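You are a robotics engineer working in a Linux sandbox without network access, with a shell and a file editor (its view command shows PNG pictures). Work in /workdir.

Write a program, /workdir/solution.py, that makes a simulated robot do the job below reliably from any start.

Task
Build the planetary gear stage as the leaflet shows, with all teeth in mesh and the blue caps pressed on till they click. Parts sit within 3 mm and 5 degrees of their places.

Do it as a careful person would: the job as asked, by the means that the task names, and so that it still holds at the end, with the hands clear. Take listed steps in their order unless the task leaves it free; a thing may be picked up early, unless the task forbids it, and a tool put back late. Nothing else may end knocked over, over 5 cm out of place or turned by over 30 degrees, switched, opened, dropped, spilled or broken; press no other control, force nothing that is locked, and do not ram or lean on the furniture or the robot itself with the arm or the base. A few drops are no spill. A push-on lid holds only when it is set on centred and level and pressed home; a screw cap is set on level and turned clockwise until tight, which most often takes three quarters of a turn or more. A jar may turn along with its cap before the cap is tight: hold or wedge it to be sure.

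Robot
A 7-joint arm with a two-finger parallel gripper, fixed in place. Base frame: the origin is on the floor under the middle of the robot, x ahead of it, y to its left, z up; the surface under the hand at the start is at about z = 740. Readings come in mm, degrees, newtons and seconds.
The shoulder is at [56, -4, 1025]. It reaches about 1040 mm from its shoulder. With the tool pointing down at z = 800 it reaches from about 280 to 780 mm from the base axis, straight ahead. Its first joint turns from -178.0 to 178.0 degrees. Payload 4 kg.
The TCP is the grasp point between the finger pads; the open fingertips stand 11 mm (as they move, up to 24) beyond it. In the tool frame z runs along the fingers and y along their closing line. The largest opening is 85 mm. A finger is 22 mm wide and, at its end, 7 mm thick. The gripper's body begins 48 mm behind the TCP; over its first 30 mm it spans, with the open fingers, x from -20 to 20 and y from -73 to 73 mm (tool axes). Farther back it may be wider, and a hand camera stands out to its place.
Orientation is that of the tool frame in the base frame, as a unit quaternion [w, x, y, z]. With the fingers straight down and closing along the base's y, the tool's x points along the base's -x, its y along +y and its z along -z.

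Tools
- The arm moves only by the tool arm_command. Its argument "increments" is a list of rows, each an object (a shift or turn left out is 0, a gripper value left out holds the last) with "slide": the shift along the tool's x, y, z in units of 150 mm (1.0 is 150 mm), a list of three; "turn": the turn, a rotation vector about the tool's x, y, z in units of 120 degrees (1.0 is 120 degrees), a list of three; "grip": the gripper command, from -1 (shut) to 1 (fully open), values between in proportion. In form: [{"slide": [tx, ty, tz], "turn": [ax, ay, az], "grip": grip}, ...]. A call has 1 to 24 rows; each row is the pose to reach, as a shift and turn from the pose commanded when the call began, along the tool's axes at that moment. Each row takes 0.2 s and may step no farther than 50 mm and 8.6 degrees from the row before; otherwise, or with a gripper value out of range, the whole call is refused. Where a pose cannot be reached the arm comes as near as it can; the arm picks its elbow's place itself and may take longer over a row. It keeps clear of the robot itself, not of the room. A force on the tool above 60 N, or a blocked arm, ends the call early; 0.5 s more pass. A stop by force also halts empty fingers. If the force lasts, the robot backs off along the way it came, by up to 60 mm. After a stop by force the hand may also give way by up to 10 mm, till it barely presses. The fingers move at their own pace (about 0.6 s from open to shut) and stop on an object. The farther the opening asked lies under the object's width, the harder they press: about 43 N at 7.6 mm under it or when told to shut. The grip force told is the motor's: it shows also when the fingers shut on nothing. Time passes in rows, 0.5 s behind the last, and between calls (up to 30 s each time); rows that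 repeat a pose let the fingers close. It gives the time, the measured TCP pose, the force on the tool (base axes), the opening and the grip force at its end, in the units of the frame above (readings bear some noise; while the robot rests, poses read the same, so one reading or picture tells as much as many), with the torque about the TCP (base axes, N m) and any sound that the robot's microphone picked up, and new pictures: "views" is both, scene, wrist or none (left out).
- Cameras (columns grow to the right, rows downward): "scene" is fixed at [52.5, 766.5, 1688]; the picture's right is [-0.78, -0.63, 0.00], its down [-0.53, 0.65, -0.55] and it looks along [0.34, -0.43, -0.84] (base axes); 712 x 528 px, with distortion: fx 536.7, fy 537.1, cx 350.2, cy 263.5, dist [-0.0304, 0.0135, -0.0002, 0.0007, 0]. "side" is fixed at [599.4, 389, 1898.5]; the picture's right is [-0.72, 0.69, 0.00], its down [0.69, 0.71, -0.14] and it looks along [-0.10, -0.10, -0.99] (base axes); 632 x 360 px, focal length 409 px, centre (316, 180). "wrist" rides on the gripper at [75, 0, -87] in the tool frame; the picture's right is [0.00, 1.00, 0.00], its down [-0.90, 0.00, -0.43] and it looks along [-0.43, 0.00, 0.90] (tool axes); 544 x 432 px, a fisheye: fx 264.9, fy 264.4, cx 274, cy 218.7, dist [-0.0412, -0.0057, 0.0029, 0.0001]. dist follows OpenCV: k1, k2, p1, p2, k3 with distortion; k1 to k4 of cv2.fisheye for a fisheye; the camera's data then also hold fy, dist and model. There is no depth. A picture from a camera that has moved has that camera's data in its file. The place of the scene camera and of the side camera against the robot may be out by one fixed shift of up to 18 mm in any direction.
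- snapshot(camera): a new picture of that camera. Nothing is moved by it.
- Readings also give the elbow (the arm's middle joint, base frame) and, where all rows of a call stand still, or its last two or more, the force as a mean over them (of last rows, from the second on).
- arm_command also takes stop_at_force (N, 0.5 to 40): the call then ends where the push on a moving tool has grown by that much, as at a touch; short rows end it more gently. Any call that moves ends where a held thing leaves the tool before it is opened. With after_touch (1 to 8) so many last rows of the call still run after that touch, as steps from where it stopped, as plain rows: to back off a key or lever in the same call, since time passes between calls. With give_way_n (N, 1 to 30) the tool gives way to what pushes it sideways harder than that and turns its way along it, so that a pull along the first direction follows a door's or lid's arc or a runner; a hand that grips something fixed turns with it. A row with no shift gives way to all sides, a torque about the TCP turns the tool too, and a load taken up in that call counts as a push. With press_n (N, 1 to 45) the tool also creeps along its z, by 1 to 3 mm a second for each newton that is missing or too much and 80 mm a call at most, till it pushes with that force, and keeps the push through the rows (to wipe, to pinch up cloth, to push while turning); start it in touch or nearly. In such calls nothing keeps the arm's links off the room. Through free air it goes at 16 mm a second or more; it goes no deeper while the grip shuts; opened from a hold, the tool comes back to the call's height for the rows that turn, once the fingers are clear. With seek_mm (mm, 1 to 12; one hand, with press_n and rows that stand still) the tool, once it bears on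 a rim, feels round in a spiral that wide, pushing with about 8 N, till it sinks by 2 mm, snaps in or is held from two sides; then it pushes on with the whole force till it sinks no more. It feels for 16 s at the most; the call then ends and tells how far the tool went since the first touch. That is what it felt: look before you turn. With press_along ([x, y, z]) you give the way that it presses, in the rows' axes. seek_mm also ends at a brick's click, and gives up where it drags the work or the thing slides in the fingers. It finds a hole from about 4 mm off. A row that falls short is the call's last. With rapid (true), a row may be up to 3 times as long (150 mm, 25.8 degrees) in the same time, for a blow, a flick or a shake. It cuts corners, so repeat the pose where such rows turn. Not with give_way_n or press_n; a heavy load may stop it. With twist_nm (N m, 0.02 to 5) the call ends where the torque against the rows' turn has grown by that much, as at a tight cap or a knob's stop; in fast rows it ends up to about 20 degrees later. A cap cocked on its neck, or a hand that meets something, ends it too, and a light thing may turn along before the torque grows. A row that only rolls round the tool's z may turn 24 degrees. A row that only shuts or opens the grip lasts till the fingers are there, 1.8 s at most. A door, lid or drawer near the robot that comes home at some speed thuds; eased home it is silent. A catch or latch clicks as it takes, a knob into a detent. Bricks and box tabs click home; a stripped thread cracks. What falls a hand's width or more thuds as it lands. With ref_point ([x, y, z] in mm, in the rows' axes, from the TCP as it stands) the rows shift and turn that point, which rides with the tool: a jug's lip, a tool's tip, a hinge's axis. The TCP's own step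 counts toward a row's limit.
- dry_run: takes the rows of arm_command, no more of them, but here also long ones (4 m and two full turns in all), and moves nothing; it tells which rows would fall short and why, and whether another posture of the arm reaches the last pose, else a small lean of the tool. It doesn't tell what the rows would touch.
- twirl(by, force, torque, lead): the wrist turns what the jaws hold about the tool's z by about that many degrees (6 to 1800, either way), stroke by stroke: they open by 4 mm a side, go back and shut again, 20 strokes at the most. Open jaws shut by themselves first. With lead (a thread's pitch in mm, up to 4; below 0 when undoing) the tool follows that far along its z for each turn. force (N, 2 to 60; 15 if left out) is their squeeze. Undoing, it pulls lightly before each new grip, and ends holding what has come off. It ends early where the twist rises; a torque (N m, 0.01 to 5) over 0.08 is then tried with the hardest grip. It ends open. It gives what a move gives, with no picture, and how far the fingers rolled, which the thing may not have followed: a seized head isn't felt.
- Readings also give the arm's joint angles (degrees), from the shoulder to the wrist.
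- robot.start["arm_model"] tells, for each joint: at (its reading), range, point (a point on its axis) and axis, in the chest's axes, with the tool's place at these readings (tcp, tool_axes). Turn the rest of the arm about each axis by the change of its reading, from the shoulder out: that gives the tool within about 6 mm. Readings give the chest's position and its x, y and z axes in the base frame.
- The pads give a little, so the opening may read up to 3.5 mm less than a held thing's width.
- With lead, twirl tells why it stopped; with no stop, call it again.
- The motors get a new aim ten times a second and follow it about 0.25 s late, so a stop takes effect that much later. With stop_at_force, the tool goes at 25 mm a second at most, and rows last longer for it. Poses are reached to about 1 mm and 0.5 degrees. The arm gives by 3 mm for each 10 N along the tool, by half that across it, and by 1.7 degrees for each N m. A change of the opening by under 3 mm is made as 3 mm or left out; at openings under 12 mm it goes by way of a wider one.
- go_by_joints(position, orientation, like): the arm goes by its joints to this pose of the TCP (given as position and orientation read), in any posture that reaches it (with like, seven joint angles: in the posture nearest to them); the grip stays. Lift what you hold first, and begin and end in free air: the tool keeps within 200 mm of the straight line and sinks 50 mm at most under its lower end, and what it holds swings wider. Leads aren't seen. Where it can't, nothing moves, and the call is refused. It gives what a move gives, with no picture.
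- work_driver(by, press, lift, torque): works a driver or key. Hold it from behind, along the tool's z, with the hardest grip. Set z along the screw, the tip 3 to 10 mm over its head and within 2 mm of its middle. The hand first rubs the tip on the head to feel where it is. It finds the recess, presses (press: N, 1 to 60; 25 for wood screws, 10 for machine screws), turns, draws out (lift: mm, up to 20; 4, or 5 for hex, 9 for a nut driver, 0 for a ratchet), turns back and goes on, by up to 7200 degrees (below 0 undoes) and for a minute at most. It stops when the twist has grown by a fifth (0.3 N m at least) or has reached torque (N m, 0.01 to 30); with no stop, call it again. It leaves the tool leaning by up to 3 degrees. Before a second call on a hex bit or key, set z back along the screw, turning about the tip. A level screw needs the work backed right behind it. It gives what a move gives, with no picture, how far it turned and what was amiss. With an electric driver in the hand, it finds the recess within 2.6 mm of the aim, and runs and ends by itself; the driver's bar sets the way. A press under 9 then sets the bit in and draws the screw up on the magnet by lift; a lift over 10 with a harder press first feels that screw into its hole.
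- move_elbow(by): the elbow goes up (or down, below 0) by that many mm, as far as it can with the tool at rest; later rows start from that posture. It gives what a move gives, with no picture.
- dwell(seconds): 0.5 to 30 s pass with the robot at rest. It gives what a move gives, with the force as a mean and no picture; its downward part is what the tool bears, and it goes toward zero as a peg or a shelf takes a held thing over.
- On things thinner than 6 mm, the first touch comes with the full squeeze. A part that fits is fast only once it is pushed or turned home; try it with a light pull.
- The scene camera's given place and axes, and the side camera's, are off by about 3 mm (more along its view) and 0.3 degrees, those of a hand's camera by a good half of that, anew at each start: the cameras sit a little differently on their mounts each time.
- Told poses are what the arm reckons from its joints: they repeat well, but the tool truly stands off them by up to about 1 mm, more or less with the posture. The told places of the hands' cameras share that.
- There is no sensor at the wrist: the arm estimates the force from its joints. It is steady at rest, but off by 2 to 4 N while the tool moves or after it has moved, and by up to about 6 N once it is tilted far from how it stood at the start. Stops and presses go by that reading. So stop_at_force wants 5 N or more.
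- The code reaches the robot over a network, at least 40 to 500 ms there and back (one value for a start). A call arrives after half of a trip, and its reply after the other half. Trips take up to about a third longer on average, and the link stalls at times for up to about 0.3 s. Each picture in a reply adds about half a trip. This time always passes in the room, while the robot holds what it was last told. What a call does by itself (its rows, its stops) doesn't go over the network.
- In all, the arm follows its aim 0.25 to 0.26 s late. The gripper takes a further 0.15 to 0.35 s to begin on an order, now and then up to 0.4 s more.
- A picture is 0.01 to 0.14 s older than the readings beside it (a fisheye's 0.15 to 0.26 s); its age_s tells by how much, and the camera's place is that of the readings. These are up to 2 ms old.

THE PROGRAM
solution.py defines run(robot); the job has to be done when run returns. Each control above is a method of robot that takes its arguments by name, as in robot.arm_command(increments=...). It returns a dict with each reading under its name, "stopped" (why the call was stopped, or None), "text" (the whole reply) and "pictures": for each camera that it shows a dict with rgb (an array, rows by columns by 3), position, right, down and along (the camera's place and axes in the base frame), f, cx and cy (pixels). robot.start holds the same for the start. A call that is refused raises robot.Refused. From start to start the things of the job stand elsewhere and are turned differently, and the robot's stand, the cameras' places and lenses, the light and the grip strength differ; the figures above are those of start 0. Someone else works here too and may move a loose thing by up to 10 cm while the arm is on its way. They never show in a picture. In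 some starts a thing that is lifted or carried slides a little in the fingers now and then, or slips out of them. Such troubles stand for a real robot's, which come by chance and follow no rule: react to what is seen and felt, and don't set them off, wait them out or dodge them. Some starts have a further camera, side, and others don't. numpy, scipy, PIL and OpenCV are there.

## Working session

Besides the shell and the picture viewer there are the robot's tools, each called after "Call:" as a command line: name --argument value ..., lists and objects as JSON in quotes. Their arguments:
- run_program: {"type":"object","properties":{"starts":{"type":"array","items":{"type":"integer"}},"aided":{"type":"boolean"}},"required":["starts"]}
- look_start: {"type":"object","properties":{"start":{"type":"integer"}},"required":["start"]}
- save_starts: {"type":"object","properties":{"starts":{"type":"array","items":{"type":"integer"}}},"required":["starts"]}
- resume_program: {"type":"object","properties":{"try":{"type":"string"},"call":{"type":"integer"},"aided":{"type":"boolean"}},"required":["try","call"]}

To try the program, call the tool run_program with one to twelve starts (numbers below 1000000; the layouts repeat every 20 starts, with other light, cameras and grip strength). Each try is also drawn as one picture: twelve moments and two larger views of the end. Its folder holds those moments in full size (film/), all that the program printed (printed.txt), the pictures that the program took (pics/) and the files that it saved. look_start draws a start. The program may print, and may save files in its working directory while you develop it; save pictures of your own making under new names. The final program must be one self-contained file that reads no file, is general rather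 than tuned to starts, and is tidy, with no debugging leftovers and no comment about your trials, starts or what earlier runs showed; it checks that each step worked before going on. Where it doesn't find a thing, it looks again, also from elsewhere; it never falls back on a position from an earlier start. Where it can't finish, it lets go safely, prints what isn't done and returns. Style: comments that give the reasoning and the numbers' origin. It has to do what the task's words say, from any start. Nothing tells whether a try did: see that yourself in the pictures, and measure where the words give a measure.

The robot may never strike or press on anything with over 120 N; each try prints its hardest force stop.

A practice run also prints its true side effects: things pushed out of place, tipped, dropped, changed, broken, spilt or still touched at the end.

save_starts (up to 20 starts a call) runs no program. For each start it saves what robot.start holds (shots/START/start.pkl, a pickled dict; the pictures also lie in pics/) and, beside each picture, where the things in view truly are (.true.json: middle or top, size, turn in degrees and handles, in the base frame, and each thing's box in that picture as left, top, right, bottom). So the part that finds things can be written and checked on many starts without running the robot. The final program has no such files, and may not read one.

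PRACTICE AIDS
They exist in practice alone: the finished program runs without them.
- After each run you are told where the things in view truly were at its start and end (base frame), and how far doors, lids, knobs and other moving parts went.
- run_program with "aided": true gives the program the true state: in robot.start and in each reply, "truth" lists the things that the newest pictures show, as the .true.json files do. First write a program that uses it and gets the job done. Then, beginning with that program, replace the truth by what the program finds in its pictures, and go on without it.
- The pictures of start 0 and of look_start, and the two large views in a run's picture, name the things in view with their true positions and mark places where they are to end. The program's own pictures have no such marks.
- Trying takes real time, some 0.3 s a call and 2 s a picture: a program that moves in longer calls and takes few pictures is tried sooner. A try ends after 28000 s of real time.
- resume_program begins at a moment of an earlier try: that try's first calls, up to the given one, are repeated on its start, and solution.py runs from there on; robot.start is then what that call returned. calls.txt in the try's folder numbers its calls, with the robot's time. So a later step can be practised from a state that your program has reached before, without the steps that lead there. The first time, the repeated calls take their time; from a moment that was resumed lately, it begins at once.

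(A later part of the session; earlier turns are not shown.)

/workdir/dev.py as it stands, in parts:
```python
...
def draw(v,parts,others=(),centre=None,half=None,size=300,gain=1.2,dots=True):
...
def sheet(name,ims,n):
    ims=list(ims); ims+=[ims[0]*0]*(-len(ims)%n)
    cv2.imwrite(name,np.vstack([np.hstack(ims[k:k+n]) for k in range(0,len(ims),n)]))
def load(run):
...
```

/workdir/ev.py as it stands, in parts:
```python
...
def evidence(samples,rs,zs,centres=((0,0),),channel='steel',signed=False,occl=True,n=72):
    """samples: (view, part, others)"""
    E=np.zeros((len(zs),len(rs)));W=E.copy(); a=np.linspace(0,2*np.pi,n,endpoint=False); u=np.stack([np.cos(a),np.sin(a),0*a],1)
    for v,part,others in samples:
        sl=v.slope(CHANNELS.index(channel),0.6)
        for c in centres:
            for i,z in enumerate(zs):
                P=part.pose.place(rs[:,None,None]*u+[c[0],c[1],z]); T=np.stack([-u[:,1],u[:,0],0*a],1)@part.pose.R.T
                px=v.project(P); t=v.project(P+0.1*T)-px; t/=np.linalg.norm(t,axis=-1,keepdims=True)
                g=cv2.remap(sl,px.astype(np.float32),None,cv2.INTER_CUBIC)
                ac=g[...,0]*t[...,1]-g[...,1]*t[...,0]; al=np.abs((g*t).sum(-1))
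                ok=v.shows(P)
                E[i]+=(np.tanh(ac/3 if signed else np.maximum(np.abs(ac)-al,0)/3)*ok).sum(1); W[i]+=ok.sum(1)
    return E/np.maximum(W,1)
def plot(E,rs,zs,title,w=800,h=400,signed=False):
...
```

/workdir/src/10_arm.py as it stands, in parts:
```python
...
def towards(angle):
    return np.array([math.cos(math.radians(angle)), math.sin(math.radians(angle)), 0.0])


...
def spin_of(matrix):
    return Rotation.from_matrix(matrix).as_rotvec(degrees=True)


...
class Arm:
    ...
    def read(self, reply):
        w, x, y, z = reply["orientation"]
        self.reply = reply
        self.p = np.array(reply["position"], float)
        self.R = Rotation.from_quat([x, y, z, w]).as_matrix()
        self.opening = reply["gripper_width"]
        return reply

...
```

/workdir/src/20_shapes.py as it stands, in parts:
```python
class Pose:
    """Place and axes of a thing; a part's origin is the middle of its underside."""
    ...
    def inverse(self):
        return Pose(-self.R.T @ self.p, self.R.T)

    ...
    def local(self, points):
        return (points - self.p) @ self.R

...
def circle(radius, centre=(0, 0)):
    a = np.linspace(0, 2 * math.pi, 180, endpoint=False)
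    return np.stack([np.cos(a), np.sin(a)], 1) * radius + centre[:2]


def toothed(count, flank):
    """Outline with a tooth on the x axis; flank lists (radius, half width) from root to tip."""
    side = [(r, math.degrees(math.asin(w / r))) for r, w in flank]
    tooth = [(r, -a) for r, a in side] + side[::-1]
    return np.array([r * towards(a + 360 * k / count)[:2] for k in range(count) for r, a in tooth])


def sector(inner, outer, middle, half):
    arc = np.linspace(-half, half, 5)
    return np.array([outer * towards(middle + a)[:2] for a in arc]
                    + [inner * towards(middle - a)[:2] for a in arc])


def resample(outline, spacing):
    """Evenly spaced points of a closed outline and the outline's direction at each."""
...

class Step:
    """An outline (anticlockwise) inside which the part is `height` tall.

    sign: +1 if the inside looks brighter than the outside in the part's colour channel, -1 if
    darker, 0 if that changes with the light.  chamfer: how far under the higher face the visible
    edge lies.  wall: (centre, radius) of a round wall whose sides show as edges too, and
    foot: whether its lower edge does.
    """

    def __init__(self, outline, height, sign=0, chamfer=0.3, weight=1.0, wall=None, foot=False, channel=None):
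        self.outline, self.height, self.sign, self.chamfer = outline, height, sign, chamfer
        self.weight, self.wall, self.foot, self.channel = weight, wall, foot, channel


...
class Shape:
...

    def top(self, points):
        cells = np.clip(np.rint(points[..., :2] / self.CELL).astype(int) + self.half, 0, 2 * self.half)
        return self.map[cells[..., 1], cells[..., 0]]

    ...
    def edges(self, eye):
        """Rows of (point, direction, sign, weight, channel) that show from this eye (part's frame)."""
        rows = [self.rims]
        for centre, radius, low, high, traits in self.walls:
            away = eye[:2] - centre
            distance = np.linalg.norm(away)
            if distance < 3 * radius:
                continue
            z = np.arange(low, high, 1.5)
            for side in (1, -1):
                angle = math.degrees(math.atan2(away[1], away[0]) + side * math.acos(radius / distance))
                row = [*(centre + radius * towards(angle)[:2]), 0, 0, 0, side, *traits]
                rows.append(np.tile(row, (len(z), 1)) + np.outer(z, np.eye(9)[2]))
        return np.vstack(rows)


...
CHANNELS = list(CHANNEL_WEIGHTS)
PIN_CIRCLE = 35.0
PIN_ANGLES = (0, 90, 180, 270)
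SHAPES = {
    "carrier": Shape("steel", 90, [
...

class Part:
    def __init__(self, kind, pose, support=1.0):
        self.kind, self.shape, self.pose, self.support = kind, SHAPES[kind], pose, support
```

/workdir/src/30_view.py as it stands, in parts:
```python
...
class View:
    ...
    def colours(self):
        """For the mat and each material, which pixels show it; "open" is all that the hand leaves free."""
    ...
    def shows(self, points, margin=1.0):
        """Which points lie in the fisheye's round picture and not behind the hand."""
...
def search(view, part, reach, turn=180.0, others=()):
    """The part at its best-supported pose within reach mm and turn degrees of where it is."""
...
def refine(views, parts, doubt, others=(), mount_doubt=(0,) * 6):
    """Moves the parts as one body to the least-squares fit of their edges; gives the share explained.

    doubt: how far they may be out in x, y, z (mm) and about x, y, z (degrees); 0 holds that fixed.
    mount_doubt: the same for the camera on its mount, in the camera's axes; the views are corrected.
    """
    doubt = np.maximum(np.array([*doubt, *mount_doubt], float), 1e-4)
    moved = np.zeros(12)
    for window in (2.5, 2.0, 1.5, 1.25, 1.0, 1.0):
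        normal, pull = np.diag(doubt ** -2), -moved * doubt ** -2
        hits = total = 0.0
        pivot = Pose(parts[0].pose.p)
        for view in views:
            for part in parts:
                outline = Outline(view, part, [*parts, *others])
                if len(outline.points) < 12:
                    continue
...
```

Call:
run_program --starts '[2,10,15,17,11,18]'

```text
start 2: the program ran to its end; ended at 370 s after 133 calls; force stops 0; side effects: none; picture: runs/009_start2/film.png
truly, at the start (base frame, mm): planet carrier middle [399.0, 454.0, 773.0], turned -117.0 degrees; sealed bearing middle [560.0, 142.0, 745.0], turned -52.0 degrees; sealed bearing middle [226.0, 345.0, 745.0], turned 5.0 degrees; sun gear middle [293.0, 307.0, 778.0], turned -138.0 degrees; bronze planet bush middle [594.0, 404.0, 755.0], turned -75.0 degrees; planet gear middle [8.0, 527.0, 752.0], turned -178.0 degrees; bronze planet bush middle [393.0, 236.0, 755.0], turned -133.0 degrees; planet gear middle [241.0, 789.0, 752.0], turned -74.0 degrees; bronze planet bush middle [730.0, 80.0, 755.0], turned 171.0 degrees; planet gear middle [133.0, 660.0, 752.0], turned 135.0 degrees; bronze planet bush middle [347.0, 284.0, 755.0], turned 92.0 degrees; planet gear middle [-43.0, 672.0, 752.0], turned 112.0 degrees; ring gear middle [270.0, 633.0, 748.0], turned -42.0 degrees; carrier plate middle [129.0, 455.0, 749.0], turned -56.0 degrees; coupling hub middle [496.0, 182.0, 754.0], turned 119.0 degrees; red coupling star middle [499.0, 64.0, 746.0], turned 23.0 degrees
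truly, at the end (base frame, mm): planet carrier middle [399.0, 454.0, 773.0], turned -117.0 degrees; sealed bearing middle [560.0, 142.0, 745.0], turned -52.0 degrees; sealed bearing middle [226.0, 345.0, 745.0], turned 5.0 degrees; sun gear middle [293.0, 307.0, 778.0], turned -138.0 degrees; bronze planet bush middle [594.0, 404.0, 755.0], turned -75.0 degrees; planet gear middle [8.0, 527.0, 752.0], turned -178.0 degrees; bronze planet bush middle [393.0, 236.0, 755.0], turned -133.0 degrees; planet gear middle [241.0, 789.0, 752.0], turned -74.0 degrees; bronze planet bush middle [730.0, 80.0, 755.0], turned 171.0 degrees; planet gear middle [133.0, 660.0, 752.0], turned 135.0 degrees; bronze planet bush middle [347.0, 284.0, 755.0], turned 92.0 degrees; planet gear middle [-43.0, 672.0, 752.0], turned 112.0 degrees; ring gear middle [243.0, 553.0, 748.0], turned -41.0 degrees; carrier plate middle [129.0, 455.0, 749.0], turned -56.0 degrees; coupling hub middle [496.0, 182.0, 754.0], turned 119.0 degrees; red coupling star middle [499.0, 64.0, 746.0], turned 23.0 degrees
survey 10 bearing:0.99 planet:0.98 star:0.97 bearing:0.97 cap:0.96 plate:0.95 cap:0.95 cap:0.94 sun:0.93 planet:0.93 cap:0.93 planet:0.92 hub:0.89 planet:0.89 bush:0.88 bush:0.88 bush:0.87 bush:0.87 carrier:0.81 ring:0.79
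calib 0.5 [-0.88  0.26 -2.72] [0.4  0.37 0.18] [ 76.65  -0.08 -89.76] [-0.42  0.01  0.91] [398.96 453.3  739.8 ] -26.71

start 10: the program ran to its end; ended at 335 s after 132 calls; force stops 0; side effects: none; picture: runs/009_start10/film.png
truly, at the start (base frame, mm): planet carrier middle [372.0, 473.0, 773.0], turned 95.0 degrees; sealed bearing middle [210.0, 357.0, 745.0], turned -105.0 degrees; sealed bearing middle [557.0, -40.0, 745.0], turned -116.0 degrees; sun gear middle [427.0, 256.0, 778.0], turned 65.0 degrees; bronze planet bush middle [654.0, 360.0, 755.0], turned -127.0 degrees; planet gear middle [19.0, 528.0, 752.0], turned 163.0 degrees; bronze planet bush middle [417.0, 190.0, 755.0], turned -61.0 degrees; planet gear middle [253.0, 821.0, 752.0], turned -31.0 degrees; bronze planet bush middle [517.0, 47.0, 755.0], turned -108.0 degrees; planet gear middle [119.0, 771.0, 752.0], turned -176.0 degrees; bronze planet bush middle [410.0, 94.0, 755.0], turned 108.0 degrees; planet gear middle [-74.0, 737.0, 752.0], turned -48.0 degrees; ring gear middle [231.0, 619.0, 748.0], turned -41.0 degrees; carrier plate middle [125.0, 421.0, 749.0], turned -13.0 degrees; coupling hub middle [271.0, 325.0, 754.0], turned 49.0 degrees; red coupling star middle [604.0, 65.0, 746.0], turned -39.0 degrees
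truly, at the end (base frame, mm): planet carrier middle [372.0, 473.0, 773.0], turned 95.0 degrees; sealed bearing middle [210.0, 357.0, 745.0], turned -105.0 degrees; sealed bearing middle [557.0, -40.0, 745.0], turned -116.0 degrees; sun gear middle [427.0, 256.0, 778.0], turned 65.0 degrees; bronze planet bush middle [654.0, 360.0, 755.0], turned -127.0 degrees; planet gear middle [19.0, 528.0, 752.0], turned 163.0 degrees; bronze planet bush middle [417.0, 190.0, 755.0], turned -61.0 degrees; planet gear middle [253.0, 821.0, 752.0], turned -31.0 degrees; bronze planet bush middle [517.0, 47.0, 755.0], turned -108.0 degrees; planet gear middle [119.0, 771.0, 752.0], turned -176.0 degrees; bronze planet bush middle [410.0, 94.0, 755.0], turned 108.0 degrees; planet gear middle [-74.0, 737.0, 752.0], turned -48.0 degrees; ring gear middle [231.0, 619.0, 748.0], turned -41.0 degrees; carrier plate middle [125.0, 421.0, 749.0], turned -13.0 degrees; coupling hub middle [271.0, 325.0, 754.0], turned 49.0 degrees; red coupling star middle [604.0, 65.0, 746.0], turned -39.0 degrees
survey 10 bearing:1.00 bearing:0.95 planet:0.95 plate:0.94 planet:0.94 star:0.94 cap:0.94 cap:0.93 cap:0.93 cap:0.92 bush:0.90 carrier:0.88 sun:0.87 hub:0.87 planet:0.86 planet:0.86 bush:0.86 bush:0.85 ring:0.83 bush:0.82
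calib 0.7 [-0.28  0.   -0.92] [-0.03  0.14  0.13] [ 76.23  -0.59 -88.29] [-0.43  0.    0.9 ] [372.79 474.48 739.99] 5.14

start 15: the program ran to its end; ended at 373 s after 134 calls; force stops 0; side effects: none; picture: runs/009_start15/film.png
truly, at the start (base frame, mm): planet carrier middle [580.0, 163.0, 773.0], turned -3.0 degrees; sealed bearing middle [466.0, -113.0, 745.0], turned -170.0 degrees; sealed bearing middle [377.0, -185.0, 745.0], turned 165.0 degrees; sun gear middle [591.0, -163.0, 778.0], turned 60.0 degrees; bronze planet bush middle [670.0, -196.0, 755.0], turned -171.0 degrees; planet gear middle [417.0, 212.0, 752.0], turned 85.0 degrees; bronze planet bush middle [773.0, -131.0, 755.0], turned -64.0 degrees; planet gear middle [372.0, 420.0, 752.0], turned 109.0 degrees; bronze planet bush middle [438.0, -316.0, 755.0], turned 1.0 degrees; planet gear middle [511.0, 540.0, 752.0], turned 32.0 degrees; bronze planet bush middle [469.0, 2.0, 755.0], turned -106.0 degrees; planet gear middle [684.0, 606.0, 752.0], turned 85.0 degrees; ring gear middle [609.0, 402.0, 748.0], turned -39.0 degrees; carrier plate middle [430.0, 312.0, 749.0], turned 173.0 degrees; coupling hub middle [410.0, 135.0, 754.0], turned -143.0 degrees; red coupling star middle [528.0, 15.0, 746.0], turned 37.0 degrees
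truly, at the end (base frame, mm): planet carrier middle [580.0, 163.0, 773.0], turned -3.0 degrees; sealed bearing middle [466.0, -113.0, 745.0], turned -170.0 degrees; sealed bearing middle [377.0, -185.0, 745.0], turned 165.0 degrees; sun gear middle [591.0, -163.0, 778.0], turned 60.0 degrees; bronze planet bush middle [670.0, -196.0, 755.0], turned -171.0 degrees; planet gear middle [417.0, 212.0, 752.0], turned 85.0 degrees; bronze planet bush middle [773.0, -131.0, 755.0], turned -64.0 degrees; planet gear middle [372.0, 420.0, 752.0], turned 109.0 degrees; bronze planet bush middle [438.0, -316.0, 755.0], turned 1.0 degrees; planet gear middle [511.0, 540.0, 752.0], turned 32.0 degrees; bronze planet bush middle [469.0, 2.0, 755.0], turned -106.0 degrees; planet gear middle [684.0, 606.0, 752.0], turned 85.0 degrees; ring gear middle [609.0, 402.0, 748.0], turned -39.0 degrees; carrier plate middle [376.0, 320.0, 749.0], turned 176.0 degrees; coupling hub middle [410.0, 135.0, 754.0], turned -143.0 degrees; red coupling star middle [528.0, 15.0, 746.0], turned 37.0 degrees
survey 10 bearing:1.00 bearing:0.98 planet:0.98 star:0.98 cap:0.97 plate:0.97 cap:0.96 cap:0.95 planet:0.95 planet:0.95 bush:0.93 cap:0.93 bush:0.89 bush:0.89 bush:0.87 ring:0.86 sun:0.85 planet:0.83 hub:0.80 carrier:0.79
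calib 0.72 [-0.32 -0.55 -3.09] [0.14 0.3  0.  ] [ 76.53  -1.47 -89.83] [-0.43  0.01  0.9 ] [579.75 163.78 739.73] -3.25

start 17: the program ran to its end; ended at 303 s after 120 calls; force stops 0; side effects: none; picture: runs/009_start17/film.png
truly, at the start (base frame, mm): planet carrier middle [468.0, 338.0, 773.0], turned 118.0 degrees; sealed bearing middle [277.0, 342.0, 745.0], turned 161.0 degrees; sealed bearing middle [518.0, 94.0, 745.0], turned -136.0 degrees; sun gear middle [398.0, 216.0, 778.0], turned -37.0 degrees; bronze planet bush middle [753.0, 398.0, 755.0], turned 91.0 degrees; planet gear middle [241.0, 553.0, 752.0], turned 149.0 degrees; bronze planet bush middle [624.0, 19.0, 755.0], turned 151.0 degrees; planet gear middle [239.0, 429.0, 752.0], turned -51.0 degrees; bronze planet bush middle [673.0, -78.0, 755.0], turned 43.0 degrees; planet gear middle [139.0, 585.0, 752.0], turned -57.0 degrees; bronze planet bush middle [630.0, 394.0, 755.0], turned -48.0 degrees; planet gear middle [154.0, 710.0, 752.0], turned 99.0 degrees; ring gear middle [375.0, 518.0, 748.0], turned -43.0 degrees; carrier plate middle [272.0, 687.0, 749.0], turned -38.0 degrees; coupling hub middle [585.0, 107.0, 754.0], turned -124.0 degrees; red coupling star middle [569.0, 237.0, 746.0], turned -21.0 degrees
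truly, at the end (base frame, mm): planet carrier middle [468.0, 338.0, 773.0], turned 118.0 degrees; sealed bearing middle [277.0, 342.0, 745.0], turned 161.0 degrees; sealed bearing middle [518.0, 94.0, 745.0], turned -136.0 degrees; sun gear middle [398.0, 216.0, 778.0], turned -37.0 degrees; bronze planet bush middle [753.0, 398.0, 755.0], turned 91.0 degrees; planet gear middle [241.0, 553.0, 752.0], turned 149.0 degrees; bronze planet bush middle [624.0, 19.0, 755.0], turned 151.0 degrees; planet gear middle [239.0, 429.0, 752.0], turned -51.0 degrees; bronze planet bush middle [673.0, -78.0, 755.0], turned 43.0 degrees; planet gear middle [139.0, 585.0, 752.0], turned -57.0 degrees; bronze planet bush middle [630.0, 394.0, 755.0], turned -48.0 degrees; planet gear middle [154.0, 710.0, 752.0], turned 99.0 degrees; ring gear middle [375.0, 518.0, 748.0], turned -43.0 degrees; carrier plate middle [272.0, 687.0, 749.0], turned -38.0 degrees; coupling hub middle [585.0, 107.0, 754.0], turned -124.0 degrees; red coupling star middle [569.0, 237.0, 746.0], turned -21.0 degrees
survey 10 bearing:0.98 bearing:0.97 planet:0.95 cap:0.94 cap:0.94 cap:0.94 star:0.94 plate:0.93 planet:0.93 planet:0.92 cap:0.91 planet:0.90 hub:0.89 bush:0.89 carrier:0.88 sun:0.85 bush:0.84 bush:0.84 bush:0.78 ring:0.78
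calib 0.66 [-1.17 -2.08  0.28] [-0.03  0.13  0.07] [ 76.32  -0.34 -86.24] [-0.43  0.    0.9 ] [468.26 337.21 740.31] 27.79

start 11: the program ran to its end; ended at 345 s after 134 calls; force stops 0; side effects: none; picture: runs/009_start11/film.png
truly, at the start (base frame, mm): planet carrier middle [488.0, 307.0, 773.0], turned 147.0 degrees; sealed bearing middle [433.0, 178.0, 745.0], turned -8.0 degrees; sealed bearing middle [609.0, 378.0, 745.0], turned 67.0 degrees; sun gear middle [527.0, 109.0, 778.0], turned -5.0 degrees; bronze planet bush middle [595.0, 191.0, 755.0], turned -49.0 degrees; planet gear middle [251.0, 493.0, 752.0], turned 114.0 degrees; bronze planet bush middle [840.0, 64.0, 755.0], turned -14.0 degrees; planet gear middle [333.0, 429.0, 752.0], turned -15.0 degrees; bronze planet bush middle [381.0, 234.0, 755.0], turned 43.0 degrees; planet gear middle [319.0, 597.0, 752.0], turned 174.0 degrees; bronze planet bush middle [749.0, 81.0, 755.0], turned -82.0 degrees; planet gear middle [218.0, 707.0, 752.0], turned -172.0 degrees; ring gear middle [414.0, 518.0, 748.0], turned -44.0 degrees; carrier plate middle [269.0, 334.0, 749.0], turned -151.0 degrees; coupling hub middle [564.0, 473.0, 754.0], turned -134.0 degrees; red coupling star middle [727.0, 180.0, 746.0], turned 24.0 degrees
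truly, at the end (base frame, mm): planet carrier middle [488.0, 307.0, 773.0], turned 147.0 degrees; sealed bearing middle [433.0, 178.0, 745.0], turned -8.0 degrees; sealed bearing middle [609.0, 378.0, 745.0], turned 67.0 degrees; sun gear middle [527.0, 109.0, 778.0], turned -5.0 degrees; bronze planet bush middle [595.0, 191.0, 755.0], turned -49.0 degrees; planet gear middle [251.0, 493.0, 752.0], turned 114.0 degrees; bronze planet bush middle [840.0, 64.0, 755.0], turned -14.0 degrees; planet gear middle [333.0, 429.0, 752.0], turned -15.0 degrees; bronze planet bush middle [381.0, 234.0, 755.0], turned 43.0 degrees; planet gear middle [319.0, 597.0, 752.0], turned 174.0 degrees; bronze planet bush middle [749.0, 81.0, 755.0], turned -82.0 degrees; planet gear middle [218.0, 707.0, 752.0], turned -172.0 degrees; ring gear middle [414.0, 518.0, 748.0], turned -44.0 degrees; carrier plate middle [269.0, 334.0, 749.0], turned -151.0 degrees; coupling hub middle [564.0, 473.0, 754.0], turned -134.0 degrees; red coupling star middle [727.0, 180.0, 746.0], turned 24.0 degrees
survey 10 bearing:1.00 bearing:0.97 star:0.97 cap:0.95 plate:0.94 cap:0.94 cap:0.94 cap:0.92 hub:0.92 bush:0.90 bush:0.89 bush:0.89 planet:0.89 planet:0.87 sun:0.86 planet:0.85 planet:0.84 bush:0.82 carrier:0.74 ring:0.62
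calib 0.69 [ 0.16 -0.71  2.71] [-0.03  0.16 -0.32] [ 75.56  -0.14 -85.03] [-0.43  0.    0.9 ] [489.52 307.62 740.54] -33.03

start 18: the program ran to its end; ended at 345 s after 118 calls; force stops 0; side effects: none; picture: runs/009_start18/film.png
truly, at the start (base frame, mm): planet carrier middle [610.0, 115.0, 773.0], turned -92.0 degrees; sealed bearing middle [531.0, -11.0, 745.0], turned -85.0 degrees; sealed bearing middle [452.0, 39.0, 745.0], turned 120.0 degrees; sun gear middle [750.0, -146.0, 778.0], turned -96.0 degrees; bronze planet bush middle [505.0, -63.0, 755.0], turned -71.0 degrees; planet gear middle [495.0, 579.0, 752.0], turned -72.0 degrees; bronze planet bush middle [605.0, -236.0, 755.0], turned -133.0 degrees; planet gear middle [456.0, 275.0, 752.0], turned 29.0 degrees; bronze planet bush middle [432.0, 139.0, 755.0], turned -59.0 degrees; planet gear middle [492.0, 147.0, 752.0], turned 94.0 degrees; bronze planet bush middle [752.0, -87.0, 755.0], turned -15.0 degrees; planet gear middle [688.0, 480.0, 752.0], turned -109.0 degrees; ring gear middle [640.0, 303.0, 748.0], turned 128.0 degrees; carrier plate middle [453.0, 390.0, 749.0], turned 9.0 degrees; coupling hub middle [739.0, 31.0, 754.0], turned 106.0 degrees; red coupling star middle [656.0, -176.0, 746.0], turned 36.0 degrees
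truly, at the end (base frame, mm): planet carrier middle [610.0, 115.0, 773.0], turned -92.0 degrees; sealed bearing middle [531.0, -11.0, 745.0], turned -85.0 degrees; sealed bearing middle [452.0, 39.0, 745.0], turned 120.0 degrees; sun gear middle [750.0, -146.0, 778.0], turned -96.0 degrees; bronze planet bush middle [505.0, -63.0, 755.0], turned -71.0 degrees; planet gear middle [495.0, 579.0, 752.0], turned -72.0 degrees; bronze planet bush middle [605.0, -236.0, 755.0], turned -133.0 degrees; planet gear middle [456.0, 275.0, 752.0], turned 29.0 degrees; bronze planet bush middle [432.0, 139.0, 755.0], turned -59.0 degrees; planet gear middle [492.0, 147.0, 752.0], turned 94.0 degrees; bronze planet bush middle [752.0, -87.0, 755.0], turned -15.0 degrees; planet gear middle [688.0, 480.0, 752.0], turned -109.0 degrees; ring gear middle [640.0, 303.0, 748.0], turned 128.0 degrees; carrier plate middle [453.0, 390.0, 749.0], turned 9.0 degrees; coupling hub middle [739.0, 31.0, 754.0], turned 106.0 degrees; red coupling star middle [656.0, -176.0, 746.0], turned 36.0 degrees
survey 8 bearing:0.99 bearing:0.99 star:0.97 planet:0.97 cap:0.96 cap:0.96 cap:0.95 cap:0.95 plate:0.95 planet:0.95 bush:0.94 planet:0.94 carrier:0.92 hub:0.91 planet:0.90 sun:0.90 bush:0.88 bush:0.87 bush:0.83 ring:0.82
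calib 0.68 [ 0.44  0.54 -0.38] [0.11 0.07 0.05] [ 75.55  -0.02 -88.18] [-0.43  0.    0.9 ] [609.79 114.68 740.48] -1.71
```

```bash
cd /workdir && python - <<'E'
s=open('src/20_shapes.py').read()
a=s.index("class Step:"); b=s.index("    def top(self")
s=s[:a]+'''class Edge:
    """An anticlockwise outline at height z that shows in pictures; a number stands for a circle.

    sign: +1 if its inside looks brighter than its outside, -1 if darker, 0 if that changes with the
    light.  With `down_to` it is a round wall instead, whose two sides show from z down to there.
    """

    def __init__(self, outline, z, sign=0, weight=1.0, channel=None, down_to=None):
        self.outline = circle(outline) if np.isscalar(outline) else outline
        self.z, self.sign, self.weight, self.channel, self.down_to = z, sign, weight, channel, down_to


class Shape:
    """A part: a height map for what it hides or stands in the way of, and its edges for fitting.

    period: the turn (degrees) after which it looks the same, 0 if round.  steps: (outline, height)
    from the outside in, each painted over the earlier ones.
    """
    CELL = 0.25

    def __init__(self, colour, period, steps, edges):
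        steps = [(circle(outline) if np.isscalar(outline) else outline, height) for outline, height in steps]
        self.colour, self.period, self.level = colour, period, steps[0][1]
        self.columns = [(np.linalg.norm(outline, axis=1).max(), height) for outline, height in steps]
        self.radius, self.height = np.max(self.columns, axis=0)
        self.half = int(self.radius / self.CELL) + 4
        self.map = np.zeros((2 * self.half + 1,) * 2, np.float32)
        for outline, height in steps:
            cv2.fillPoly(self.map, [np.round((outline / self.CELL + self.half) * 16).astype(np.int32)],
                         float(height), shift=4)
        # Shrunk a little, so that no edge counts as hidden by the very wall that it lies on.
        self.map = cv2.erode(self.map, cv2.getStructuringElement(cv2.MORPH_ELLIPSE, (7, 7)))
        self.rims, self.walls = [], []
        for edge in edges:
            traits = [edge.sign, edge.weight, CHANNELS.index(edge.channel or colour)]
            if edge.down_to is None:
                points, along = resample(edge.outline, max(1.0, self.radius / 45))
                self.rims.append(np.array([[*p, edge.z, *a, 0, *traits] for p, a in zip(points, along)]))
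            else:
                centre = edge.outline.mean(0)
                self.walls.append((centre, np.linalg.norm(edge.outline[0] - centre), edge.down_to, edge.z, traits))

'''+s[b:]
s=s.replace("rows = [self.rims]","rows = list(self.rims)")
a=s.index("SHAPES = {"); b=s.index("class Part")
s=s[:a]+'''PINS = [PIN_CIRCLE * towards(angle) for angle in PIN_ANGLES]
SUN_TEETH = toothed(12, [(11.9, 1.55), (14, 1.85), (15.2, 1.65), (17.1, 0.5)])
PLANET_TEETH = toothed(16, [(16.9, 1.8), (18.8, 1.9), (20.2, 1.65), (22.1, 0.55)])
RING_GAPS = toothed(44, [(52.8, 3.05), (55.2, 2.1), (58, 0.7)])
JAWS = [sector(10.3, 19.9, angle, 16) for angle in (0, 120, 240)]
STAR_ARMS = toothed(6, [(9.7, 2.0), (20.1, 3.8)])
SHAPES = {
    "carrier": Shape("steel", 90, [(74, 26), (59, 20), (18, 14), (10.8, 8), *[(circle(5, p), 64) for p in PINS],
                                   *[(circle(3.4, p), 66) for p in PINS]],
                     [Edge(75, 24.2, +1, channel="dark"), Edge(58.6, 20.5, +1, 0.3), Edge(10.8, 13.5, -1),
                      *[Edge(circle(3.4, p), 66) for p in PINS],
                      *[Edge(circle(5, p), 63, weight=0.5, down_to=22) for p in PINS]]),
    "bearing": Shape("steel", 0, [(17.5, 11), (7.5, 0)],
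                     [Edge(17.5, 10.7, +1, 0.5), Edge(14.9, 11, -1), Edge(10.4, 11, +1), Edge(7.7, 10.7, -1, 0.5)]),
    "sun": Shape("steel", 30, [(SUN_TEETH, 25), (7.4, 74)], [Edge(SUN_TEETH, 24.7, +1), Edge(7.4, 74)]),
    "bush": Shape("bronze", 0, [(11, 6), (8, 30.5), (5.2, 0)],
                  [Edge(11, 0.3, +1, 0.5), Edge(11, 5.7, +1, 0.5), Edge(8, 30.2, +1, 0.5), Edge(5.2, 30.7, -1),
                   Edge(8, 29, +1, 0.5, down_to=8)]),
    "planet": Shape("steel", 22.5, [(PLANET_TEETH, 14), (13, 24), (8.2, 0)],
                    [Edge(PLANET_TEETH, 13.7, +1), Edge(13, 23.7, 0, 0.3), Edge(8.2, 23.7, -1)]),
    "ring": Shape("dark", 360 / 44, [(66, 16), (RING_GAPS, 0)], [Edge(66, 15.7, +1), Edge(RING_GAPS, 15.7, -1)]),
    "plate": Shape("steel", 90, [(46, 5), (22, 18), (17.8, 12), (13.5, 5), (9, 0), *[(circle(5.4, p), 0) for p in PINS]],
                   [Edge(46, 4.7, +1), Edge(22, 17.7, +1, 0.4), Edge(17.8, 17.7, -1, 0.6), Edge(9, 4.7, -1, 0.5),
                    *[Edge(circle(5.4, p), 4.7, -1) for p in PINS]]),
    "cap": Shape("blue", 0, [(9, 12), (6, 14)], [Edge(9, 0.3, +1), Edge(9, 11.7, +1), Edge(9, 11, +1, down_to=1)]),
    "hub": Shape("steel", 120, [(20, 18), (7.6, 0), *[(jaw, 29) for jaw in JAWS]],
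                 [Edge(20, 17.7, +1), Edge(7.6, 17.7, -1), *[Edge(jaw, 28.7, +1, 0.7) for jaw in JAWS]]),
    "star": Shape("red", 60, [(STAR_ARMS, 13)], [Edge(STAR_ARMS, 12.9, +1)]),
}


'''+s[b:]
open('src/20_shapes.py','w').write(s)
s=open('src/30_view.py').read()
s=s.replace("    for window in (2.5, 2.0, 1.5, 1.25, 1.0, 1.0):","    for window in (5.0, 4.0, 3.0) * bool(max(mount_doubt)) + (2.5, 2.0, 1.5, 1.25, 1.0, 1.0):")
open('src/30_view.py','w').write(s)
s=open('ev.py').read()
s=s.replace("ok=v.shows(P)","ok=cv2.remap(v.colours['open'],px.astype(np.float32),None,cv2.INTER_NEAREST)>0")
open('ev.py','w').write(s)
E
cat > e2.py <<'E'
from ev import *
G={}
for r in (2,10,15,17,11,18):
    A=load(f'009_start{r}/..'[:-3]); V=[v for v in A if v.tag=='calib']; c=search(V[0],V[0].parts[0],6)
    q=refine(V,[c],(5,5,1,0,0,5),mount_doubt=(2,2,2,.3,.3,.3))
    m=V[0].told.inverse()@V[0].camera
    print(r,'%.2f'%q,c.pose.p,'%.2f'%c.pose.yaw,V[0].tool.local(V[0].camera.p),V[0].tool.local(V[0].told.p),spin_of(m.R))
    print('   ',end='')
    for v in V:
        d=Part('carrier',c.pose); refine([v],[d],(3,3,3,0,0,3)); print(d.pose.p-c.pose.p,round(d.pose.yaw-c.pose.yaw,2),end='')
    print()
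    A=[v for v in A if v.tag=='geo']
    for v in A: v.camera=v.told@m
    for i in range(0,len(A),4):
        W=A[i:i+4]; p=search(W[2],W[2].parts[0],5)
        if p.support<0.6: continue
        q=refine(W,[p],(3,3,0,0,0,4)); G.setdefault(p.kind,[]).append((r,i,p.pose.p,p.pose.R,m.p,m.R))
pickle.dump(G,open('G.pkl','wb'))
E
export OMP_NUM_THREADS=1 OPENBLAS_NUM_THREADS=1; time python e2.py
cat >> ev.py <<'E'
_c={}
def geo(kind):
    out=[]
    for r,i,p,R,mp,mR in pickle.load(open('G.pkl','rb'))[kind]:
        if r not in _c: _c[r]=[v for v in load(f'009_start{r}') if v.tag=='geo']
        W=_c[r][i:i+4]
        for v in W: v.camera=v.told@Pose(mp,mR)
        out.append((W,Part(kind,Pose(p,R))))
    return out
E
cat > e3.py <<'E'
from ev import *
ims=[]
for k,rs,zs in (('bush',(3,13),(-4,36)),('bearing',(5,20),(-4,16)),('cap',(3,12),(-4,18)),('planet',(5,16),(8,30))):
    S=[(v,p,[]) for W,p in geo(k) for v in W]; rs=np.arange(*rs,.15); zs=np.arange(*zs,.5)
    ims.append(plot(evidence(S,rs,zs,channel=SHAPES[k].colour),rs,zs,k))
    ims.append(plot(evidence(S,rs,zs,channel=SHAPES[k].colour,signed=True),rs,zs,k+' signed',signed=True))
sheet('v/a.png',ims,2)
E
time python e3.py
```

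```text
2 0.89 [399.98 453.83 739.61] -26.84 [ 78.72   1.31 -89.09] [ 75.72   0.8  -87.2 ] [0.05 0.12 0.09]
   [-0.36 -0.09 -0.59] 0.25[ 0.03  0.2  -0.03] -0.66[-0.09  0.08  0.2 ] -0.35[ 0.03 -0.08  0.14] 0.04[ 0.09  0.04 -0.13] 0.23[ 0.05 -0.05 -0.41] 0.11
10 0.89 [372.81 474.44 739.82] 5.13 [ 76.43  -0.68 -88.37] [ 75.84  -0.31 -87.46] [-0.12  0.15  0.11]
   [ 0.11  0.07 -0.98] 0.17[ 0.21 -0.09 -0.4 ] 0.01[-0.11  0.05  0.45] -0.1[-0.14 -0.15 -0.21] -0.09[ 0.05 -0.07  0.29] 0.28[-0.19  0.16 -0.91] -0.14
15 0.89 [579.9  163.79 739.42] -3.42 [ 77.35  -1.06 -89.68] [ 74.7   -1.15 -87.28] [-0.08  0.19  0.07]
   [-0.43  0.1  -0.76] -0.18[-0.05  0.04 -0.37] 0.02[-0.02 -0.01  0.24] -0.12[ 0.15 -0.12  0.16] -0.04[0.15 0.09 0.03] 0.24[-0.13  0.16 -0.84] 0.13
17 0.90 [468.28 337.19 740.42] 27.69 [ 76.65  -0.33 -85.87] [ 74.56   0.83 -87.39] [-0.14  0.11  0.11]
   [-0.05  0.03 -0.8 ] -0.38[ 0.16 -0.03 -0.5 ] 0.05[-0.08  0.01  0.15] -0.08[-0.11 -0.17 -0.19] 0.21[-0.03 -0.04  0.61] -0.01[ 0.07 -0.02 -0.29] -0.14
11 0.86 [489.56 307.68 740.67] -33.29 [ 76.15   0.27 -85.52] [ 76.08  -0.3  -87.78] [-0.18  0.05 -0.1 ]
   [-0.05 -0.25 -0.13] 0.1[ 0.06  0.1  -0.51] -0.23[-0.33  0.12  0.14] -0.11[-0.04 -0.08  0.19] 0.07[0.17 0.11 0.13] 0.21[ 0.3  -0.01 -0.67] -0.06
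18 0.88 [609.79 114.64 740.16] -1.64 [ 75.8   -0.06 -88.  ] [ 75.87  -0.46 -87.6 ] [0.02 0.08 0.05]
   [-0.19 -0.16 -0.21] -0.09[ 0.04 -0.14 -0.11] 0.35[0.15 0.21 0.71] -0.07[-0.07  0.25 -0.06] -0.12[-0.05 -0.03 -0.22] 0.13[-0.03 -0.11 -0.84] -0.26
bush (r4.8 z30.5 0.85) (r7.2 z30.5 0.70) (r11.1 z5.0 0.62) (r8.8 z28.5 0.44) (r9.1 z0.0 0.39) (r6.9 z-4.0 0.38) (r8.2 z7.0 0.33) (r6.4 z2.0 0.33)
bush signed (r4.8 z30.5 -0.88) (r7.2 z30.5 0.73) (r11.1 z5.5 0.64) (r8.8 z28.5 0.49) (r6.6 z2.0 -0.35) (r9.1 z-0.5 0.32) (r5.7 z11.0 -0.29)
bearing (r14.6 z10.5 0.80) (r10.4 z10.5 0.77) (r7.7 z10.0 0.74) (r17.5 z10.5 0.69) (r15.2 z5.0 0.57) (r11.0 z4.5 0.51) (r13.9 z15.5 0.50) (r11.5 z-1.0 0.37)
bearing signed (r14.6 z10.5 -0.82) (r7.6 z10.0 -0.79) (r10.4 z10.5 0.78) (r17.5 z10.5 0.70) (r8.5 z-1.5 -0.31) (r16.3 z-3.0 -0.28) (r11.5 z-3.5 0.27)
cap (r9.1 z11.5 0.52) (r9.6 z2.5 0.33)
cap signed (r9.1 z11.5 0.55) (r9.6 z2.5 0.38) (r5.2 z17.5 0.17)
planet (r8.2 z24.0 0.87) (r12.2 z24.0 0.45) (r13.1 z16.0 0.38) (r13.3 z23.0 0.34) (r9.8 z27.5 0.31) (r11.0 z19.5 0.30) (r11.5 z29.5 0.29) (r9.5 z8.0 0.29)
planet signed (r8.2 z24.0 -0.88) (r12.4 z23.5 0.48)
real	0m30.217s
user	0m28.901s
sys	0m1.128s

real	0m39.511s
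user	0m34.888s
sys	0m4.673s
```

View /workdir/v/a.png

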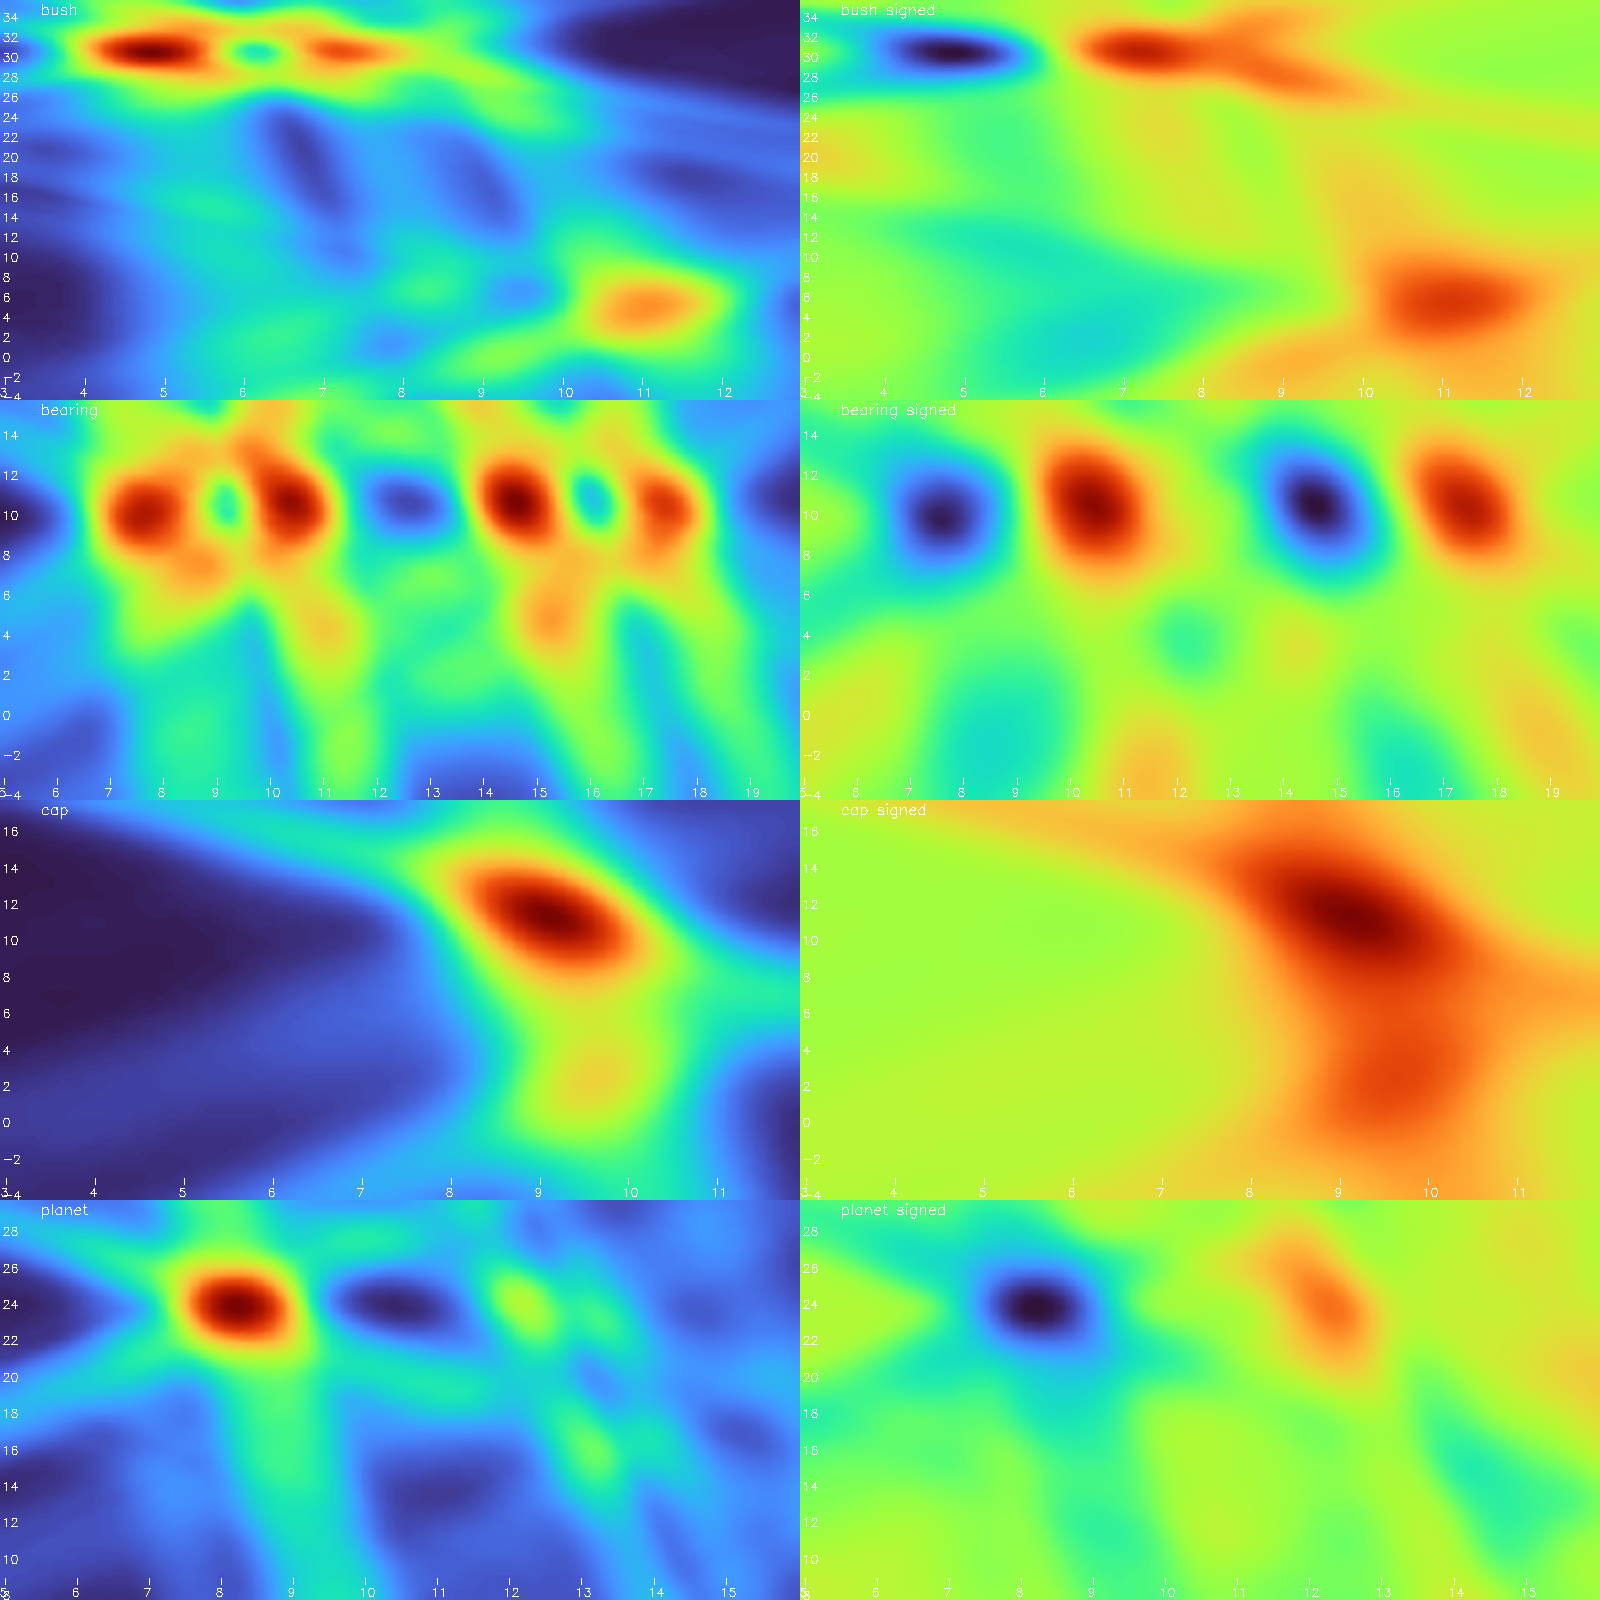

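```bash
cd /workdir && export OMP_NUM_THREADS=1 OPENBLAS_NUM_THREADS=1; cat > e3.py <<'E'
from ev import *
ims=[]
for k,rs,zs,c in (('sun',(3,10),(62,82),[(0,0)]),('plate',(7,25),(-2,24),[(0,0)]),('plate',(3,8),(-2,10),PINS),('hub',(5,23),(-3,33),[(0,0)])):
    S=[(v,p,[]) for W,p in geo(k) for v in W]; rs=np.arange(*rs,.15); zs=np.arange(*zs,.5)
    ims.append(plot(evidence(S,rs,zs,c,channel=SHAPES[k].colour),rs,zs,k,h=300))
    ims.append(plot(evidence(S,rs,zs,c,channel=SHAPES[k].colour,signed=True),rs,zs,k+' signed',signed=True,h=300))
top=np.vstack([np.hstack(ims[k:k+2]) for k in range(0,8,2)])
row=[]
for k in ('sun','plate','hub','star','cap'):
    W,p=geo(k)[0]; row.append(draw(W[1],[p],size=320,dots=False,gain=1))
for k in ('sun','plate','hub','star','cap'):
    W,p=geo(k)[1]; row.append(draw(W[1],[p],size=320,gain=1))
cv2.imwrite('v/a.png',np.vstack([top,np.hstack(row[:5]),np.hstack(row[5:])]))
E
time python e3.py
```

```text
sun (r6.0 z75.0 0.58) (r7.2 z73.0 0.44) (r7.8 z64.5 0.18)
sun signed (r6.0 z75.0 0.59) (r7.9 z73.5 0.24) (r3.0 z80.0 0.20) (r7.9 z78.5 0.18)
plate (r8.8 z5.5 0.63) (r18.1 z17.0 0.57) (r19.0 z10.0 0.39) (r16.3 z20.0 0.36) (r13.0 z11.0 0.35) (r21.7 z17.5 0.35) (r22.8 z11.0 0.31) (r7.9 z18.0 0.27)
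plate signed (r8.8 z5.5 -0.68) (r18.1 z17.0 -0.62) (r12.9 z11.5 -0.41) (r21.7 z17.5 0.39) (r8.1 z18.0 -0.28) (r21.1 z-1.0 -0.26)
plate (r5.2 z5.5 0.81)
plate signed (r5.2 z6.0 -0.85)
hub (r7.4 z17.0 0.66) (r20.0 z17.0 0.48) (r8.9 z-3.0 0.25) (r8.0 z4.5 0.23) (r19.7 z28.5 0.22) (r21.5 z7.5 0.21) (r6.8 z32.5 0.21) (r11.0 z29.0 0.20)
hub signed (r7.4 z17.0 -0.71) (r20.2 z17.0 0.49) (r19.6 z28.5 0.24) (r21.5 z7.0 0.22)
real	0m37.972s
user	0m34.668s
sys	0m3.324s
```

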